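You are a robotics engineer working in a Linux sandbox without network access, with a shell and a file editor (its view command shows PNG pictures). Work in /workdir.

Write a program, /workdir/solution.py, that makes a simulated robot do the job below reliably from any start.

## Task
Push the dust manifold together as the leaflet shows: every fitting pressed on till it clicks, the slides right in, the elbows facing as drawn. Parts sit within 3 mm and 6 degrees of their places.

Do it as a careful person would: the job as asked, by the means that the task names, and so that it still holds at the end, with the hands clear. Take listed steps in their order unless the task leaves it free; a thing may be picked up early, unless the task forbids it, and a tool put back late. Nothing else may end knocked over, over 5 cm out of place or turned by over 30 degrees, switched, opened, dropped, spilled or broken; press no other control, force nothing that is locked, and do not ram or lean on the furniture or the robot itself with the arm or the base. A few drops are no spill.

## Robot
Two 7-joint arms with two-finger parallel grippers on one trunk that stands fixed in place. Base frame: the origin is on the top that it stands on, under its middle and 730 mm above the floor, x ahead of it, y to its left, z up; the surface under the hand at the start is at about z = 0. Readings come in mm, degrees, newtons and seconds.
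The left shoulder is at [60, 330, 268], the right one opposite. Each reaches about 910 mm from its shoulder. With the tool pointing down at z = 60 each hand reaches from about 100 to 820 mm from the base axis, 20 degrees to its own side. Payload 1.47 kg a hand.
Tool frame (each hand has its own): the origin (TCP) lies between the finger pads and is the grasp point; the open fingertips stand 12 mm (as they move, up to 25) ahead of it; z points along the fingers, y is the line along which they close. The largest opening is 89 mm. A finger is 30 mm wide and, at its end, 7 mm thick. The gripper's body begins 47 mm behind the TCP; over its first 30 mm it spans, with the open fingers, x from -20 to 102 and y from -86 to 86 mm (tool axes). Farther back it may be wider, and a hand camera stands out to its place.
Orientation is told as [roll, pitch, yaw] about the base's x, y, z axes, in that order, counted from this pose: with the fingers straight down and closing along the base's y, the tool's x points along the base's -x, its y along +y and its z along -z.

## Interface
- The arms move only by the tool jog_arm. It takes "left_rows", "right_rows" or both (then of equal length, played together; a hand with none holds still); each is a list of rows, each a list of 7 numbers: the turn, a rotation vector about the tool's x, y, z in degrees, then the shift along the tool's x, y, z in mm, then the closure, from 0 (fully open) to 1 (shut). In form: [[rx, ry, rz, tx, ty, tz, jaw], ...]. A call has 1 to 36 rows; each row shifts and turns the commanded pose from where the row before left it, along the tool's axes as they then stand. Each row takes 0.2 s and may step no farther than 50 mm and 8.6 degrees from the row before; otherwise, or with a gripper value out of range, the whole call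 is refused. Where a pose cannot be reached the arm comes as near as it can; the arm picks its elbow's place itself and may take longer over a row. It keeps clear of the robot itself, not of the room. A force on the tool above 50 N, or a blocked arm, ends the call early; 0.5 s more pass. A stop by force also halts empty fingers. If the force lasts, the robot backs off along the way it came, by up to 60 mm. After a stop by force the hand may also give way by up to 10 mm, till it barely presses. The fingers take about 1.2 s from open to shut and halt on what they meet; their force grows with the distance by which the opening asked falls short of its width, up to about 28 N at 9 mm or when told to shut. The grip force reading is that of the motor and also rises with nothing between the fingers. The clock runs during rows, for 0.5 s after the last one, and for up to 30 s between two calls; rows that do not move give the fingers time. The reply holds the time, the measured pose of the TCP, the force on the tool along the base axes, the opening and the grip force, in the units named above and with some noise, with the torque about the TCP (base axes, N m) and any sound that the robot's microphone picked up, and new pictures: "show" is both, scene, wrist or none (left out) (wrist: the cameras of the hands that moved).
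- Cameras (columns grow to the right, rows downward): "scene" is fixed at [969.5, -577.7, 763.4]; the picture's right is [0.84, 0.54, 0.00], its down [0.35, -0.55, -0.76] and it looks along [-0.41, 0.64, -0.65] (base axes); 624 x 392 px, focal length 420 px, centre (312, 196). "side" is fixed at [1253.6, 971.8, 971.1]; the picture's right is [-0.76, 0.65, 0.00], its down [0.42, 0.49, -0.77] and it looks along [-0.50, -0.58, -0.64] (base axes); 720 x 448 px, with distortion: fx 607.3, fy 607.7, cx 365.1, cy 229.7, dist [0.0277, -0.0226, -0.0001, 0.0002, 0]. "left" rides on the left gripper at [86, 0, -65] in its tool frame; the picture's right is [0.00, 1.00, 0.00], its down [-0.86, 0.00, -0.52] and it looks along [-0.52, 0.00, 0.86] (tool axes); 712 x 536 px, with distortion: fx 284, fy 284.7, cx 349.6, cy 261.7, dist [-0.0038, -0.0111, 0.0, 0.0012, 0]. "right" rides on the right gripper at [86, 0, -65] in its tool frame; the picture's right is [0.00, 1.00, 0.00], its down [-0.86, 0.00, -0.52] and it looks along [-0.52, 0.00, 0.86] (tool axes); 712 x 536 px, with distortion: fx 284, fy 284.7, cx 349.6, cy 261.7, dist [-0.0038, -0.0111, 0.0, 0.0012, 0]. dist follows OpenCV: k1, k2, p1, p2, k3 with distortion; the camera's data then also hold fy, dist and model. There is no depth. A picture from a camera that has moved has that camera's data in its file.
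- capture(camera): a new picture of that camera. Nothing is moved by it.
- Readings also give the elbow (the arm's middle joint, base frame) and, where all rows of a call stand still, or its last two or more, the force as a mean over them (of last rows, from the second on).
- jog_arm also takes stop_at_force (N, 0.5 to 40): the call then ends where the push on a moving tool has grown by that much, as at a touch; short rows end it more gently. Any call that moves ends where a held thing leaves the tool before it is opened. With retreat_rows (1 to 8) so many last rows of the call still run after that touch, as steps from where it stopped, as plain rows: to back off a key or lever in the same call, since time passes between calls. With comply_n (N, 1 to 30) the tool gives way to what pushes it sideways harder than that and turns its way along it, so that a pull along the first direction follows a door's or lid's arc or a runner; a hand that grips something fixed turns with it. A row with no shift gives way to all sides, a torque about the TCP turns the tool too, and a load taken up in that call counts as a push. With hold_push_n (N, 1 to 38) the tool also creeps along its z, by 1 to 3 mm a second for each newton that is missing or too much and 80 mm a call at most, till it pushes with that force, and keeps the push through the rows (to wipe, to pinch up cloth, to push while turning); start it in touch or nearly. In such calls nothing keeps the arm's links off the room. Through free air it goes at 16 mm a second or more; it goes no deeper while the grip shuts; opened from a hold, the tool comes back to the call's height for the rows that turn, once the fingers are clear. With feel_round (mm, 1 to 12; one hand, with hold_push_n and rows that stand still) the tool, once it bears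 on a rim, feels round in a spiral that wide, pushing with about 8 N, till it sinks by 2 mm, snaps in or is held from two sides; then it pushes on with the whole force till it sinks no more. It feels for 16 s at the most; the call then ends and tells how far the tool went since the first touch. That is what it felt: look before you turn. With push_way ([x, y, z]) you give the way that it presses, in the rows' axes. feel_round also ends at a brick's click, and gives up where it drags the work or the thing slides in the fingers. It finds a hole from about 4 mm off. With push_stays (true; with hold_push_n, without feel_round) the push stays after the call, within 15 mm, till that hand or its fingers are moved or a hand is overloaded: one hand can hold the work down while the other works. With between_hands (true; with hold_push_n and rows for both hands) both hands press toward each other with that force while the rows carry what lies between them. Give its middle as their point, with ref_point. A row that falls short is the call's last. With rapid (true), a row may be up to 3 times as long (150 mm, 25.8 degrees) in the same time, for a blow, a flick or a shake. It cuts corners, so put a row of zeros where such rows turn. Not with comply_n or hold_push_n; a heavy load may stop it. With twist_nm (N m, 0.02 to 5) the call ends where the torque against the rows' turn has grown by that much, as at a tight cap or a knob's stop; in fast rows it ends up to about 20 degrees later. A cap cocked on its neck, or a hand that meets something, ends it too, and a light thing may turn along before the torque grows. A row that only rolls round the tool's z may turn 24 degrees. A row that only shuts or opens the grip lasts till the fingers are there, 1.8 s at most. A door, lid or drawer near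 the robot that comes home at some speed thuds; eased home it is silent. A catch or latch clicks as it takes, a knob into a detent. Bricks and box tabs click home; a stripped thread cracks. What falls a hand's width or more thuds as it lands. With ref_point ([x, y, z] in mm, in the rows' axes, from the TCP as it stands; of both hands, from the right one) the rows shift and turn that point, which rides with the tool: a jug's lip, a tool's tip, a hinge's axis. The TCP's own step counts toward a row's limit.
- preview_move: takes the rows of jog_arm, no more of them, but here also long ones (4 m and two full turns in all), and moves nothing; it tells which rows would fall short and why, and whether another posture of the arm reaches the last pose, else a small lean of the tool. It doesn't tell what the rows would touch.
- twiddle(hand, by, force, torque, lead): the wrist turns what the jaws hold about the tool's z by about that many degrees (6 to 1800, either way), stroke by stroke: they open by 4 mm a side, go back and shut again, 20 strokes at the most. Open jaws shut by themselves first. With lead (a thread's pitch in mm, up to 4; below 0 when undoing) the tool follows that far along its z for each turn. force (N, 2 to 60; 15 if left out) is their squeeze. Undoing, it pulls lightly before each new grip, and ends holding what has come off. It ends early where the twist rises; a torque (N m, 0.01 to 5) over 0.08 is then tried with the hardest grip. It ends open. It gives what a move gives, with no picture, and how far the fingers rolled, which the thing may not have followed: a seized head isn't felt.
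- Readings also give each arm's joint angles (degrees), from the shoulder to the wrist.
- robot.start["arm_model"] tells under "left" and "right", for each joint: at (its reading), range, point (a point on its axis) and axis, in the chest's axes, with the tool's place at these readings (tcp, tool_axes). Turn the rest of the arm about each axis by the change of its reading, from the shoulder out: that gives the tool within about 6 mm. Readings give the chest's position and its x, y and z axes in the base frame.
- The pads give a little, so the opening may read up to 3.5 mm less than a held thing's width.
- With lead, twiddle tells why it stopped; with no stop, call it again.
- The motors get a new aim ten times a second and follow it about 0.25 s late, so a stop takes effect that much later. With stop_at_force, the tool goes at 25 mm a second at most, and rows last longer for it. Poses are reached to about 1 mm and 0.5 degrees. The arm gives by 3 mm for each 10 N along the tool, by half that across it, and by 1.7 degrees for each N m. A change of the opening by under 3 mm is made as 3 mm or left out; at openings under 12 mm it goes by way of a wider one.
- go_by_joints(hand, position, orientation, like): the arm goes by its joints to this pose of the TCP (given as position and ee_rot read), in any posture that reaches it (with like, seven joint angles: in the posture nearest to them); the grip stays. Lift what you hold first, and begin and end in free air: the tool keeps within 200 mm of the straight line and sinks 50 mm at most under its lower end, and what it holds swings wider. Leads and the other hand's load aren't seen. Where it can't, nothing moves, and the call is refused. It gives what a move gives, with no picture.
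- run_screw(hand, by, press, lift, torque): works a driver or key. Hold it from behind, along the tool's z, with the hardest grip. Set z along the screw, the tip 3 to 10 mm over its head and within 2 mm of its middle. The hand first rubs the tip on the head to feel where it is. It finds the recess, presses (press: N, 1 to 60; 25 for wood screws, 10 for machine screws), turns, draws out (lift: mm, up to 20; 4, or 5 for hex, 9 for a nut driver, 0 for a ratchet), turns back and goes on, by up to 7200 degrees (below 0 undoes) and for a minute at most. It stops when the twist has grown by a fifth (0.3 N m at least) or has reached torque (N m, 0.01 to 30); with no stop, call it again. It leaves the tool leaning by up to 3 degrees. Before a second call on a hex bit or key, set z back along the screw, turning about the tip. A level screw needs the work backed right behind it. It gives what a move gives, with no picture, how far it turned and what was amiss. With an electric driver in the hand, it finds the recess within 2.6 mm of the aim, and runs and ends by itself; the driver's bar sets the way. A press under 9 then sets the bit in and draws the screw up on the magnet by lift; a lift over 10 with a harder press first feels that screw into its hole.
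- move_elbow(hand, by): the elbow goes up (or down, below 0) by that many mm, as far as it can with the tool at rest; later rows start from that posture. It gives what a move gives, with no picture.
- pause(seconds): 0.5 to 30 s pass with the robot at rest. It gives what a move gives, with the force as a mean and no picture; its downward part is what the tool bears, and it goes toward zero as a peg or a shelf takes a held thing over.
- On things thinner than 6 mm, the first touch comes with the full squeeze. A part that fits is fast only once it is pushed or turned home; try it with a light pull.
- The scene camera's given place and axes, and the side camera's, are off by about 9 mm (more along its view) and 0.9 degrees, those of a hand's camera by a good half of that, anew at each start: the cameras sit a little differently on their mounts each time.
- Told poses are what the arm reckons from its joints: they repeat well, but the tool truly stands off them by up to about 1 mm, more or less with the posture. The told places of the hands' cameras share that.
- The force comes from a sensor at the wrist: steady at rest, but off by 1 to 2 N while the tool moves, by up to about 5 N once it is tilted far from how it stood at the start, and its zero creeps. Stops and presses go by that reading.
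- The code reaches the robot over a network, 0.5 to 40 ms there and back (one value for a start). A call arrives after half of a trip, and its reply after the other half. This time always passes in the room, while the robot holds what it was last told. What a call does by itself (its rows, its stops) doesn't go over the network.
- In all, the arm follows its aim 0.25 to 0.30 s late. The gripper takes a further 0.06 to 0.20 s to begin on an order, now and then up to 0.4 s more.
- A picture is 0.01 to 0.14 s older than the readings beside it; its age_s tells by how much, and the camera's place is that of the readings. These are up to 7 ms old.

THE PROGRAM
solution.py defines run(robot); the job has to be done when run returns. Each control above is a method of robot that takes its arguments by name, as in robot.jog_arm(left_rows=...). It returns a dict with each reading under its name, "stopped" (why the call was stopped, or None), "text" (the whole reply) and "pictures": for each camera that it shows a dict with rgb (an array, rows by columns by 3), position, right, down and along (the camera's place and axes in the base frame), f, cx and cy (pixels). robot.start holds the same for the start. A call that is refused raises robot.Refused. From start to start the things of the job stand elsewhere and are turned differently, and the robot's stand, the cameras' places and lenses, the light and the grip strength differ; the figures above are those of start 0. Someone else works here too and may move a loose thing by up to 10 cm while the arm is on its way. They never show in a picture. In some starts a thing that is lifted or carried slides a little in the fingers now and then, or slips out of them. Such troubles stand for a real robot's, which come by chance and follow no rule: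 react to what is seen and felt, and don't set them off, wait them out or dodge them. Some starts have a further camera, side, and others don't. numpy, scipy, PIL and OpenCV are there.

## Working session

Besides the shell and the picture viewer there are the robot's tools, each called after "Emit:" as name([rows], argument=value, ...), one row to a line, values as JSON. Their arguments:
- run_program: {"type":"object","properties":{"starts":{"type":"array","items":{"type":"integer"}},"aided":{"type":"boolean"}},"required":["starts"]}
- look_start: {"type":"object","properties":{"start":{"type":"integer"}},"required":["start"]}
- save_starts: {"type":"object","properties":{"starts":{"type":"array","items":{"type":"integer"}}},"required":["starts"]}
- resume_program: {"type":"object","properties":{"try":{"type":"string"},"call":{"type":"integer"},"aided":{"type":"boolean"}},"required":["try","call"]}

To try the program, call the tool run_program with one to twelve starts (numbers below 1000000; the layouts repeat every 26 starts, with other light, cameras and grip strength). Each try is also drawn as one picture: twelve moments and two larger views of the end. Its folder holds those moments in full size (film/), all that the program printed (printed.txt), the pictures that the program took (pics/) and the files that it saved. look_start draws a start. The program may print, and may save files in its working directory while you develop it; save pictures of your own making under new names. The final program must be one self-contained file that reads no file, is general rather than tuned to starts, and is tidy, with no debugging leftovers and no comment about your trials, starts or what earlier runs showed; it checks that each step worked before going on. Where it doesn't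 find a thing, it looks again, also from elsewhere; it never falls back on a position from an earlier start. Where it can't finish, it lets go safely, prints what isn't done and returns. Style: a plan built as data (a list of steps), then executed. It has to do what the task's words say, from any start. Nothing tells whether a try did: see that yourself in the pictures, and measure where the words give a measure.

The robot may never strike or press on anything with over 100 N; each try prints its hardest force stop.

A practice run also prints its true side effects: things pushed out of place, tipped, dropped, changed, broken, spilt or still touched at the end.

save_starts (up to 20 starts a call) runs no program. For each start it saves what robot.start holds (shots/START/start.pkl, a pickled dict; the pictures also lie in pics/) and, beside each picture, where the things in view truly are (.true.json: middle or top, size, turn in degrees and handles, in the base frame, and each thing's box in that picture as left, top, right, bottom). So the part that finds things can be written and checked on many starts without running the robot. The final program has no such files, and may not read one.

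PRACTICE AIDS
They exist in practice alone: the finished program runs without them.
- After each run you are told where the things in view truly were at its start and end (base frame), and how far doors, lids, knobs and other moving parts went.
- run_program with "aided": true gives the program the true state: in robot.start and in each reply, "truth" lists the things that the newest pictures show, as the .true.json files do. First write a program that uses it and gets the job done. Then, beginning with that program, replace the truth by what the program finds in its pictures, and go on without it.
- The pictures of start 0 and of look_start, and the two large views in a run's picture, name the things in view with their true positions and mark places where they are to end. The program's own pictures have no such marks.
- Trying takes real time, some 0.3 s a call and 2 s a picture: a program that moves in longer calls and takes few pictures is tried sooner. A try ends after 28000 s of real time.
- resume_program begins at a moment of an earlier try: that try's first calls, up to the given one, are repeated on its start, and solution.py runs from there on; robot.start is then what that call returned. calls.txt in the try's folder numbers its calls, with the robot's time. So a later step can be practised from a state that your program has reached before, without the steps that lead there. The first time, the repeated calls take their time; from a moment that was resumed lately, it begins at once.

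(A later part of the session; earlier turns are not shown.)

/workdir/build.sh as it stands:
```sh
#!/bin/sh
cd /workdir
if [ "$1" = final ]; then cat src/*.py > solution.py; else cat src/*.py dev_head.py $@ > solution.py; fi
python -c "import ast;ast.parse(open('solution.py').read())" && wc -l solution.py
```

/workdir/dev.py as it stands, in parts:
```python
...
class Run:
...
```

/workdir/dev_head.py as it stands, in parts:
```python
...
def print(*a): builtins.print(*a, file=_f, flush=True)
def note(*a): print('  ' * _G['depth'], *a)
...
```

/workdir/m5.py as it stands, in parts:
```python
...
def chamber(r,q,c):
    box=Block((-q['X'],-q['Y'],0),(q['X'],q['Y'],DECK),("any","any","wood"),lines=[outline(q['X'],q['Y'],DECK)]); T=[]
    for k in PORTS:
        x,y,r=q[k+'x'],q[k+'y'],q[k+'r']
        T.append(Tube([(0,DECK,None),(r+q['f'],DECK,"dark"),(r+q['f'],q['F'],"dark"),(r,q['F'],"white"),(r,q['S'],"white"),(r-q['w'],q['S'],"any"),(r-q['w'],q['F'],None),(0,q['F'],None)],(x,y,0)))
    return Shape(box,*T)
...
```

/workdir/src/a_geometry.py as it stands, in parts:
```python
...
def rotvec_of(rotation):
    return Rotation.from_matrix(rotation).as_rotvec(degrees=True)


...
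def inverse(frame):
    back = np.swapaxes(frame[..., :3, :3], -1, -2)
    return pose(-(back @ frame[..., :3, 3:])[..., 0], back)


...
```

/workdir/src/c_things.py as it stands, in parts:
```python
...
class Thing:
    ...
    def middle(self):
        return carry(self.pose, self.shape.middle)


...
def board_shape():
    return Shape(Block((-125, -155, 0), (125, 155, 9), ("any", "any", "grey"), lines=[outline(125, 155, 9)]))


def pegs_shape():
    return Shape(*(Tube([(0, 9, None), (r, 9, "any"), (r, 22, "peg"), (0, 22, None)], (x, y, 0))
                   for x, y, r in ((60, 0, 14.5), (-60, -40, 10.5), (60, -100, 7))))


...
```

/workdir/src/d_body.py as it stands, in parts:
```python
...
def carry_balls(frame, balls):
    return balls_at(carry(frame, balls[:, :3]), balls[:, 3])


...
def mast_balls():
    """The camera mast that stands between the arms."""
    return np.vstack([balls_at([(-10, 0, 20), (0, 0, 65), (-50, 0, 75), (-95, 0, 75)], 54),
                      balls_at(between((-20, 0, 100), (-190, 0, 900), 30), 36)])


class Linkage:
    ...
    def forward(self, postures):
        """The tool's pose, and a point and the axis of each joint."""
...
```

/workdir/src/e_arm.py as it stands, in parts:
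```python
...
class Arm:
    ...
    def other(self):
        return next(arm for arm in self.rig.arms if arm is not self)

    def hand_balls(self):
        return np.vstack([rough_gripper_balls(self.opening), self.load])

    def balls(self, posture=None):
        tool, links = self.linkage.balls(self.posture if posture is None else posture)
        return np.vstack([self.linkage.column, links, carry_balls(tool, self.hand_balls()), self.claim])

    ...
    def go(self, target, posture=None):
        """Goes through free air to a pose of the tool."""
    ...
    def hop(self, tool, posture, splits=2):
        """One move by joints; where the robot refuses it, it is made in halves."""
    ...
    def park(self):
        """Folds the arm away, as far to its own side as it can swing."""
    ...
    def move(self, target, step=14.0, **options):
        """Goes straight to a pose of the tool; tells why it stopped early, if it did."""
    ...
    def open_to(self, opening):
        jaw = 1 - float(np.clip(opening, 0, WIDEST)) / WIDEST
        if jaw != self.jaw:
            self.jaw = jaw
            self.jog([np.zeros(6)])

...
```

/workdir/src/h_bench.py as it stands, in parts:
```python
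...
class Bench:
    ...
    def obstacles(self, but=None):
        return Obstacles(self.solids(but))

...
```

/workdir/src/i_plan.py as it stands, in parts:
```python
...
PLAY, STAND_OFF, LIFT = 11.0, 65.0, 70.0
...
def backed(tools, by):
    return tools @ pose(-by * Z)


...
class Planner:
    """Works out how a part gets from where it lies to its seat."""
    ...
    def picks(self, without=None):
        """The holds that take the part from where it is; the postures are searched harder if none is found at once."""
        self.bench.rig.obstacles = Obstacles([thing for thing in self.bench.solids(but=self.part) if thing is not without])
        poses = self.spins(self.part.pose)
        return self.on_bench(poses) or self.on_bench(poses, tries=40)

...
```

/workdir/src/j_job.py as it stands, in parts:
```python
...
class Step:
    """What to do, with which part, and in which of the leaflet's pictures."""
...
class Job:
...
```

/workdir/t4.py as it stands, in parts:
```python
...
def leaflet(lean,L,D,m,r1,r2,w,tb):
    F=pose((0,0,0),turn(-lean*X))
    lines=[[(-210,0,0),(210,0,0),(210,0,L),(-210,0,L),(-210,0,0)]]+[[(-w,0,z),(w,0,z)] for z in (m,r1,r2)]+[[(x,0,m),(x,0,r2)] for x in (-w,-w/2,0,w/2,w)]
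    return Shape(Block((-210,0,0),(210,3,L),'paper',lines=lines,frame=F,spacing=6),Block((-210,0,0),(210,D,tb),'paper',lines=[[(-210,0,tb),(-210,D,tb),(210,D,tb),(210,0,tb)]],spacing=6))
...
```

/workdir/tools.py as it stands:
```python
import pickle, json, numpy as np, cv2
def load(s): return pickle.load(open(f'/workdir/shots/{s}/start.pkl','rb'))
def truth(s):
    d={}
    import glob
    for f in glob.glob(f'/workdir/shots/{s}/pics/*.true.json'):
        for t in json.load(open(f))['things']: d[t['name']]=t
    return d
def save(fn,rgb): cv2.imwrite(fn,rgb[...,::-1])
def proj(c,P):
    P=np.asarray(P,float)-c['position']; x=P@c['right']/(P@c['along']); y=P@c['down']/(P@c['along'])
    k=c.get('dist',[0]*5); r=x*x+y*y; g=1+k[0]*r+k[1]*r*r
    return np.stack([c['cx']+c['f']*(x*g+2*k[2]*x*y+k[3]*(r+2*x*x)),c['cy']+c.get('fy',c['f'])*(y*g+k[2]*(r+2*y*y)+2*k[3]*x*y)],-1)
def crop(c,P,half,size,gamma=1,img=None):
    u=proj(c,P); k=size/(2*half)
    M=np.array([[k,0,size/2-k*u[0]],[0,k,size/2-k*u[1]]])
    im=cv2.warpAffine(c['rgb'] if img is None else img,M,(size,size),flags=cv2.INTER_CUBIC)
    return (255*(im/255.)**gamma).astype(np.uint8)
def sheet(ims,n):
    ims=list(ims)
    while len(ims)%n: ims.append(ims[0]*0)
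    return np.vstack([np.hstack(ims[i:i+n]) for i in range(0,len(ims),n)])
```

```bash
cd /workdir && export OMP_NUM_THREADS=1 OPENBLAS_NUM_THREADS=1; grep -h -o "the \(left\|right\) [a-z ]* leant on [a-z ]* up to [0-9]* N" runs/01[3-9]*/log.txt | sort | uniq -c | sort -rn | head; cat > jump.py <<'E'
# jump.py run1 run2 ... > extra.py : survey replaced by the state that these runs had after it (picked by the arms' start place)
from dev import *
import sys,base64
out={}
for d in sys.argv[1:]:
    R=Run(d); e=list(R.steps.values())[0]
    out[tuple(np.round(R.start['left_position'],-1))]={k:e[k] for k in('poses','boards','cams')}
print('import base64\n_S=pickle.loads(base64.b64decode(%r))'%base64.b64encode(pickle.dumps(out)))
print('''def _survey(self,_):
    b=_G['bench']=self.bench; e=min(_S.items(),key=lambda kv:np.linalg.norm(np.subtract(kv[0],self.rig.reading['left_position'])))[1]; P=e['poses']
    b.chamber.pose=P['chamber']; b.leaflet.pose=P['leaflet']; b.pegs=[Thing('pegs',pegs_shape(),P['pegs'])]; b.boards=[Thing('board',board_shape(),x) for x in e['boards']]
    for p in b.parts.values(): p.pose=P[p.name]
    for a in b.rig.arms: a.camera.mount,a.camera.cast=e['cams'][a.side]
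    if hasattr(b,'keep_out'): b.rig.zones=b.keep_out()
    b.rig.obstacles=b.obstacles(); self.surveyed=True
Job.survey=_survey''')
E
python jump.py 016_start113 016_start128 > x1.py; cat >> x1.py <<'E'
def _probe(self,_):
    b=self.bench; p=b.parts['red gate' if b.parts['red gate'].middle[0]<400 else 'large riser']; note(p.name)
    pl=Planner(b,p); picks=pl.picks(); note([(h.arm.side,round(h.cost,1)) for h in picks][:6], Counter(h.arm.side for h in picks))
    h=[h for h in picks if h.arm.side==('left' if p.kind=='gate' else 'right')][0]; a=h.arm; b.rig.obstacles=b.obstacles()
    a.other.park(); a.open_to(pl.grips.widths[h.grip]+PLAY)
    def gaps(q):
        T,L=a.linkage.balls(q); m=np.vstack([L,carry_balls(T,a.hand_balls())]); out=[]
        for n,o in(('mast',mast_balls()),('other',a.other.balls()),):
            d=cdist(m[:,:3],o[:,:3])-o[:,3]-m[:,3:]; i,j=np.unravel_index(d.argmin(),d.shape); out.append('%s %.0f (%d,%d)'%(n,d.min(),i,j))
        return out
    try: a.go(backed(h.tool,STAND_OFF),h.empty_posture)
    except Halt as e: note(e)
    q0=a.posture
    for f in np.linspace(.1,1,10):
        q=q0+(h.empty_posture-q0)*f
        try: a.hop(a.linkage.forward(q)[0],q,0); note('ok',q,gaps(q))
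        except Halt as e: note('no',q,gaps(q))
    ch=inverse(a.aim)@backed(h.tool,10); r=b.rig.robot.preview_move(**{a.side+'_rows':[[*rotvec_of(ch[:3,:3]),*ch[:3,3],a.jaw]]}); note(r['text'][:600])
    for back in(65,40,15): a.move(backed(h.tool,back),step=8,stop_at_force=6); note(backed(h.tool,back)[:3,3],a.posture,gaps(a.posture))
Job.probe=_probe
def make_plan(): return [Step(1,'survey'),Step(2,'probe')]
E
./build.sh x1.py
```

```text
2345 solution.py
```

Emit:
run_program(starts=[113,128], aided=true)

```text
start 113: the program ran to its end; ended at 21 s after 18 calls; force stops 0; side effects: none; picture: runs/017_start113/film.png
truly, at the start (base frame, mm): dust manifold chamber middle [409.0, 51.0, 39.0], turned 48.0 degrees; red gate slide middle [370.0, -241.0, 20.0], turned -126.0 degrees; yellow gate slide middle [223.0, -367.0, 20.0], turned 133.0 degrees; blue gate slide middle [291.0, -256.0, 20.0], turned 46.0 degrees; red blast gate middle [221.0, -189.0, 31.0], turned 46.0 degrees; large riser pipe middle [823.0, 277.0, 30.0], turned 34.0 degrees; large pipe elbow middle [753.0, 249.0, 29.0], turned 152.0 degrees; yellow blast gate middle [257.0, -113.0, 31.0], turned -144.0 degrees; medium riser pipe middle [530.0, 249.0, 26.0], turned -33.0 degrees; medium pipe elbow middle [724.0, 159.0, 26.0], turned 96.0 degrees; blue blast gate middle [156.0, -131.0, 31.0], turned -180.0 degrees; small riser pipe middle [702.0, 334.0, 24.0], turned -103.0 degrees; small pipe elbow middle [857.0, 214.0, 23.0], turned 178.0 degrees; green blanking cap middle [179.0, -314.0, 19.0], turned 39.0 degrees; vacuum hose adaptor middle [32.0, -227.0, 23.0], turned -118.0 degrees; manifold leaflet middle [206.0, 208.0, 99.0], turned 59.0 degrees
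truly, at the end (base frame, mm): dust manifold chamber middle [409.0, 51.0, 39.0], turned 48.0 degrees; red gate slide middle [370.0, -241.0, 20.0], turned -126.0 degrees; yellow gate slide middle [223.0, -367.0, 20.0], turned 133.0 degrees; blue gate slide middle [291.0, -256.0, 20.0], turned 46.0 degrees; red blast gate middle [221.0, -189.0, 31.0], turned 46.0 degrees; large riser pipe middle [823.0, 277.0, 30.0], turned 34.0 degrees; large pipe elbow middle [753.0, 249.0, 29.0], turned 152.0 degrees; yellow blast gate middle [257.0, -113.0, 31.0], turned -144.0 degrees; medium riser pipe middle [530.0, 249.0, 26.0], turned -33.0 degrees; medium pipe elbow middle [724.0, 159.0, 26.0], turned 96.0 degrees; blue blast gate middle [156.0, -131.0, 31.0], turned -180.0 degrees; small riser pipe middle [702.0, 334.0, 24.0], turned -103.0 degrees; small pipe elbow middle [857.0, 214.0, 23.0], turned 178.0 degrees; green blanking cap middle [179.0, -314.0, 19.0], turned 39.0 degrees; vacuum hose adaptor middle [32.0, -227.0, 23.0], turned -118.0 degrees; blast gate board middle [225.0, -193.0, 5.0], turned 46.0 degrees

start 128: the program ran to its end; ended at 18 s after 21 calls; force stops 0; side effects: none; picture: runs/017_start128/film.png
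truly, at the start (base frame, mm): dust manifold chamber middle [416.0, -46.0, 39.0], turned 132.0 degrees; red gate slide middle [635.0, -130.0, 20.0], turned 134.0 degrees; yellow gate slide middle [798.0, -231.0, 20.0], turned 69.0 degrees; blue gate slide middle [702.0, -175.0, 20.0], turned -30.0 degrees; red blast gate middle [634.0, -254.0, 31.0], turned -159.0 degrees; large riser pipe middle [8.0, 146.0, 30.0], turned -120.0 degrees; large pipe elbow middle [209.0, 146.0, 29.0], turned 87.0 degrees; yellow blast gate middle [541.0, -206.0, 31.0], turned 134.0 degrees; medium riser pipe middle [208.0, 45.0, 26.0], turned -150.0 degrees; medium pipe elbow middle [288.0, 151.0, 26.0], turned 165.0 degrees; blue blast gate middle [557.0, -351.0, 31.0], turned -172.0 degrees; small riser pipe middle [100.0, 19.0, 19.0], turned -59.0 degrees; small pipe elbow middle [190.0, 316.0, 23.0], turned -38.0 degrees; green blanking cap middle [481.0, -291.0, 19.0], turned 169.0 degrees; vacuum hose adaptor middle [568.0, -426.0, 28.0], turned 176.0 degrees; manifold leaflet middle [263.0, -303.0, 133.0], turned 133.0 degrees
truly, at the end (base frame, mm): dust manifold chamber middle [416.0, -46.0, 39.0], turned 132.0 degrees; red gate slide middle [635.0, -130.0, 20.0], turned 134.0 degrees; yellow gate slide middle [798.0, -231.0, 20.0], turned 69.0 degrees; blue gate slide middle [702.0, -175.0, 20.0], turned -30.0 degrees; red blast gate middle [634.0, -254.0, 31.0], turned -159.0 degrees; large riser pipe middle [8.0, 146.0, 30.0], turned -120.0 degrees; large pipe elbow middle [209.0, 146.0, 29.0], turned 87.0 degrees; yellow blast gate middle [541.0, -206.0, 31.0], turned 134.0 degrees; medium riser pipe middle [208.0, 45.0, 26.0], turned -150.0 degrees; medium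 pipe elbow middle [288.0, 151.0, 26.0], turned 165.0 degrees; blue blast gate middle [557.0, -351.0, 31.0], turned -172.0 degrees; small riser pipe middle [100.0, 19.0, 19.0], turned -59.0 degrees; small pipe elbow middle [190.0, 316.0, 23.0], turned -38.0 degrees; green blanking cap middle [481.0, -291.0, 19.0], turned 169.0 degrees; vacuum hose adaptor middle [568.0, -426.0, 28.0], turned 176.0 degrees; pipe fitting board middle [187.0, 166.0, 11.0], turned 135.0 degrees
```

```bash
cd /workdir && cat runs/017_start113/log.txt runs/017_start128/log.txt | grep -v "REFUSED\|^ *\. #" | cut -c1-330
```

```text
 red gate
 [('left', np.float64(0.3)), ('left', np.float64(0.3)), ('left', np.float64(0.4)), ('left', np.float64(0.4)), ('left', np.float64(0.5)), ('left', np.float64(0.5))] Counter({'left': 254, 'right': 64})
 ok [ 76.1  21.9  -3.7 109.4   1.8  48.6 -62.2] ['mast 141 (7,12)', 'other 12 (39,9)']
 ok [ 76.3  21.9  -4.  109.4   1.9  48.6 -62.3] ['mast 140 (7,12)', 'other 12 (39,9)']
 ok [ 76.6  21.9  -4.2 109.4   2.1  48.6 -62.3] ['mast 140 (7,12)', 'other 12 (39,9)']
 ok [ 76.8  22.   -4.5 109.4   2.2  48.6 -62.4] ['mast 140 (7,12)', 'other 12 (39,9)']
 ok [ 77.1  22.   -4.8 109.4   2.4  48.6 -62.5] ['mast 140 (7,12)', 'other 12 (39,9)']
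 ok [ 77.4  22.   -5.1 109.4   2.5  48.6 -62.6] ['mast 140 (7,12)', 'other 12 (39,9)']
 ok [ 77.6  22.   -5.4 109.4   2.7  48.5 -62.7] ['mast 140 (7,12)', 'other 12 (39,9)']
 ok [ 77.9  22.   -5.7 109.4   2.8  48.5 -62.7] ['mast 140 (7,12)', 'other 12 (39,9)']
 ok [ 78.1  22.   -5.9 109.4   3.   48.5 -62.8] ['mast 139 (7,12)', 'other 12 (39,9)']
 ok [ 78.4  22.1  -6.2 109.4   3.1  48.5 -62.9] ['mast 139 (7,12)', 'other 12 (39,9)']
 every row is in reach
 [ 221.5 -188.6  105.4] [ 75.8  21.9  -3.4 109.4   1.5  48.6 -62. ] ['mast 141 (7,12)', 'other 12 (39,9)']
 [ 221.5 -188.7   80.4] [ 77.4  24.5  -5.1 110.3   2.9  45.2 -62.9] ['mast 135 (3,16)', 'other 23 (5,11)']
 [ 221.5 -188.7   55.4] [ 77.1  27.2  -4.6 110.9   3.   41.9 -62.9] ['mast 128 (3,16)', 'other 28 (26,10)']
The manifold is complete.
real 10 cpu 1 calls 17 pics 0
 large riser
 [('right', np.float64(0.7)), ('right', np.float64(0.7)), ('right', np.float64(0.7)), ('right', np.float64(0.8)), ('right', np.float64(0.8)), ('right', np.float64(0.8))] Counter({'right': 299, 'left': 59})
 go_by_joints was refused: it found no way there; nothing moved
 ok [ 81.7  15.5 -10.7 114.2  11.6  61.3 -96.9] ['mast 130 (34,1)', 'other 37 (6,11)']
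 ok [ 83.2  16.4 -10.  113.5  12.3  61.3 -95.3] ['mast 118 (34,1)', 'other 24 (6,11)']
 ok [ 84.6  17.2  -9.3 112.8  13.   61.4 -93.6] ['mast 107 (34,1)', 'other 13 (6,11)']
 ok [ 86.1  18.   -8.6 112.1  13.8  61.4 -92. ] ['mast 97 (34,1)', 'other -5 (26,11)']
 no [ 87.5  18.9  -7.8 111.4  14.5  61.5 -90.3] ['mast 87 (34,1)', 'other -23 (26,11)']
 no [ 89.   19.7  -7.1 110.7  15.2  61.6 -88.7] ['mast 80 (34,1)', 'other -40 (26,11)']
 no [ 90.4  20.5  -6.4 110.   15.9  61.6 -87. ] ['mast 73 (8,13)', 'other -54 (26,11)']
 no [ 91.8  21.3  -5.7 109.3  16.6  61.7 -85.3] ['mast 62 (8,13)', 'other -62 (26,11)']
 no [ 93.3  22.2  -5.  108.6  17.3  61.7 -83.7] ['mast 52 (8,13)', 'other -61 (26,11)']
 no [ 94.7  23.   -4.3 107.9  18.   61.8 -82. ] ['mast 43 (8,13)', 'other -51 (26,11)']
 right hand would fall short: row 1 (row 1: the arm would meet the other arm; short by 145.0 mm and 4.0 degrees; no clear posture reaches the last pose from here; it does with the tool turned by [13.0, 6.0, -5.0] degrees about the base axes)
 [  1.9 167.9 100. ] [ 84.3  18.1  -5.9 111.8  13.   61.6 -90.7] ['mast 94 (34,1)', 'other -11 (26,11)']
 [ -4.2 163.1  76.2] [ 84.1  19.7  -5.1 114.1  13.5  57.7 -91.1] ['mast 83 (34,1)', 'other -6 (26,10)']
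 [-10.3 158.2  52.4] [ 84.   21.4  -4.3 116.1  14.1  54.  -91.4] ['mast 75 (34,1)', 'other -6 (26,10)']
The manifold is complete.
real 10 cpu 2 calls 11 pics 0
```

```bash
cd /workdir && ls && wc -l src/*.py && cat build.sh && cat dev_head.py
```

```text
Ml.pkl
Mr.pkl
all.txt
base.py
build.sh
dev.py
dev_head.py
devfit.py
e1.py
e2.py
e3.py
e4.py
e5.py
e6.py
e7.py
ed.py
jump.py
lg.py
m1.py
m2.py
m3.py
m4.py
m5.py
o0
o0.pkl
o1
o1.pkl
only2.py
ov.sh
p1.py
pics
runs
shots
show.py
solution.py
src
start0
t1.py
t10.py
t11.py
t12.py
t13.py
t14.py
t15.py
t16.py
t17.py
t18.py
t19.py
t2.py
t20.py
t3.py
t4.py
t5.py
t6.py
t7.py
t8.py
t9.py
tools.py
v
world
x1.py
   105 src/a_geometry.py
   196 src/b_shapes.py
   171 src/c_things.py
   168 src/d_body.py
   279 src/e_arm.py
   238 src/f_vision.py
   104 src/g_find.py
   298 src/h_bench.py
   297 src/i_plan.py
   370 src/j_job.py
  2226 total
#!/bin/sh
cd /workdir
if [ "$1" = final ]; then cat src/*.py > solution.py; else cat src/*.py dev_head.py $@ > solution.py; fi
python -c "import ast;ast.parse(open('solution.py').read())" && wc -l solution.py


# ================= development tracing (not part of the final program)
import builtins, pickle, time, traceback
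_f = open("log.txt", "w"); _p = open("states.pkl", "wb"); _G = dict(depth=0, pics=0, calls=0, truth={}, bench=None, fits=[], stack=[], fitter=None)
def print(*a): builtins.print(*a, file=_f, flush=True)
def note(*a): print('  ' * _G['depth'], *a)
np.set_printoptions(precision=1, suppress=True, linewidth=200)
_call = Rig.call
def _logged(self, control, **k):
    try:
        r = _call(self, control, **k)
    except Halt as e:
        note('REFUSED', control, e); raise
    _G['calls'] += 1
    R = self.reading; side = k.get('hand') or ('left' if 'left_rows' in k else 'right')
    extra = [l for l in R['text'].split('\n') if not l.startswith(('left_', 'right_', 'chest', 't:', 'left joints', 'right joints'))]
    note('. #%d %.0fs' % (_G['calls'], R['t']), control[:3], side[0], R[side + '_position'], 'F', R[side + '_wrist_force'], 'w', R[side + '_opening'], ' '.join('%s=%s' % (a[:4], b) for a, b in k.items() if a in ('stop_at_force', 'hold_push_n', 'feel_round', 'comply_n')),
          ('dq %.0f' % abs(np.array(k['like']) - R[side + '_joint angles']).max()) if 'like' in k else '', ('STOP ' + str(r)) if r else '', *extra)
    return r
Rig.call = _logged
def _state():
    b = _G['bench']; f = _G['fitter']
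    return dict(poses={t.name: t.pose for t in [b.chamber, b.leaflet, *b.pegs, *b.parts.values()]}, boards=[x.pose for x in b.boards], fitted={p.name: p.sits for p in b.parts.values() if p.fitted},
                cams={a.side: (a.camera.mount, a.camera.cast) for a in b.rig.arms}, arms={a.side: (a.aim, a.jaw, a.parked) for a in b.rig.arms}, reading={k: v for k, v in b.rig.reading.items() if k not in ('pictures', 'truth')},
                stack=list(_G['stack']), calls=_G['calls'], part=f.part.name if f else _G.get('sought'), grasp=f and f.grasp, holder=f and f.holder and f.holder.side)
def _look(rig, cam):
    r = rig.robot.capture(camera=cam.name); _G['calls'] += 1; _G['pics'] += 1
    for t in r.get('truth', []): _G['truth'][t['name']] = t
    pic = r['pictures'][cam.name]
    pickle.dump(dict(_state(), kind='pic', n=_G['pics'], side=cam.name, pic={k: v for k, v in pic.items() if k != 'rgb'}, truth=r.get('truth')), _p); _p.flush()
    note('. #%d PIC %d %s' % (_G['calls'], _G['pics'], cam.name))
    return View(pic, cam, np.vstack([mast_balls()] + [arm.outline() for arm in rig.arms]))
Rig.look = _look
def _tname(p):
    return {'cap': 'green blanking cap', 'adaptor': 'vacuum hose adaptor', 'gate': p.colour + ' blast gate', 'slide': p.colour + ' gate slide', 'riser': p.name + ' pipe', 'elbow': p.name.replace('elbow', 'pipe elbow')}[p.kind]
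def _vs(p):
    t = _G['truth'].get(_tname(p))
    if not t or p.pose is None: return ''
    return 'err %s tilt %.1f/%s yaw %.1f/%s' % (p.middle - t['centre'], angle_between(p.pose[:3, 2], Z), t['tilt'], azimuth_of(p.pose[:3, 0]), t['yaw'])
_best_fits = best_fits
def best_fits(*a):
    r = _best_fits(*a); _G['fits'].append(r[0][0] if r else 0); return r
_shade = slot_shade
def slot_shade(*a):
    r = _shade(*a); _G['fits'].append(r); return r
def _trace(cls, name, after=None):
    fn = getattr(cls, name)
    def w(self, *a, **k):
        if cls is Fitter: _G['fitter'] = self
        if name == 'confirm': _G['fitter'] = None; _G['sought'] = a[0].name
        if cls is Job: _G['bench'] = self.bench
        label = name + ''.join(' ' + str(getattr(x, 'part', '') or getattr(x, 'name', '')) for x in a[:1])
        if name == 'fit' and cls is Job: pickle.dump(dict(_state(), kind='step', step=a[0].part), _p); _p.flush()
        note('>', label); _G['depth'] += 1; _G['stack'].append(name); n = len(_G['fits']); t = time.process_time()
        old = getattr(self, 'grasp', None)
        try:
            r = fn(self, *a, **k)
            note('<', name, ' '.join('%.2f' % x for x in _G['fits'][n:][-8:]) if after else '', after(self, a, r, old) if after else '', 'cpu %.0f' % (time.process_time() - t) if time.process_time() - t > 3 else '') if after or time.process_time() - t > 3 else None
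            return r
        except Halt as e:
            if not getattr(e, 'told', 0): note('!! HALT', name, e, ' '.join('%.2f' % x for x in _G['fits'][n:][-8:])); e.told = 1
            raise
        finally: _G['depth'] -= 1; _G['stack'].pop()
    setattr(cls, name, w)
def _delta(a, b):
    c = inverse(a) @ b; return '%s %s' % (c[:3, 3], rotvec_of(c[:3, :3]))
_trace(Job, 'survey', lambda s, a, r, o: ''.join('\n      %s %s' % (p.name, 'MISSING' if p.pose is None else _vs(p)) for p in s.bench.parts.values()))
_trace(Job, 'fit'); _trace(Job, 'stand_clear')
_trace(Bench, 'confirm', lambda s, a, r, o: '%s %s' % (r, _vs(a[0]))); _trace(Bench, 'find_slot', lambda s, a, r, o: r); _trace(Bench, 'tour')
_trace(Planner, 'next_move', lambda s, a, m, o: ('%.1f ' % m.cost + ('' if m.seats else 'REST ') + ' '.join('%s%.0f/%.0f' % (h.arm.side[0], s.grips.widths[h.grip], angle_between(h.tool[:3, 2], -Z)) for h in m.holds)) if m else 'NONE')
for _n in 'pick_up hand_over set_down seat press_on slide_in press_home let_go make_room'.split(): _trace(Fitter, _n)
_trace(Fitter, 'sighting', lambda s, a, r, o: _delta(a[1], r))
_trace(Fitter, 'check_grasp', lambda s, a, r, o: _delta(o, s.grasp) + ' ' + _vs(s.held))
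_trace(Bench, 'manifold_in', lambda s, a, r, o: 'seat %s tilt %.1f' % ((s.seat_of(a[1], r) - s.seat_of(a[1]))[:3, 3], angle_between(r.pose[:3, 2], Z)))
_trace(Fitter, 'inspect', lambda s, a, r, o: '%.1f mm %.1f deg ' % r + _vs(s.part))
_trace(Fitter, 'call_helper', lambda s, a, r, o: r and 'angle %.0f' % angle_between(carry(r.tool, HAND_CAMERA[:3, 3]) - s.held.middle, carry(s.holder.tool, HAND_CAMERA[:3, 3]) - s.held.middle))
_run = run
RESUME = None
def run(robot):
    t = time.time()
    try:
        pickle.dump(dict(kind='start', start={k: v for k, v in robot.start.items() if k != 'pictures'}), _p)
        for x in robot.start.get('truth', []): _G['truth'][x['name']] = x
        _run(robot)
    except BaseException:
        print(traceback.format_exc()); builtins.print('CRASH', traceback.format_exc()[-300:])
    print('real %.0f cpu %.0f calls %d pics %d' % (time.time() - t, time.process_time(), _G['calls'], _G['pics']))
```

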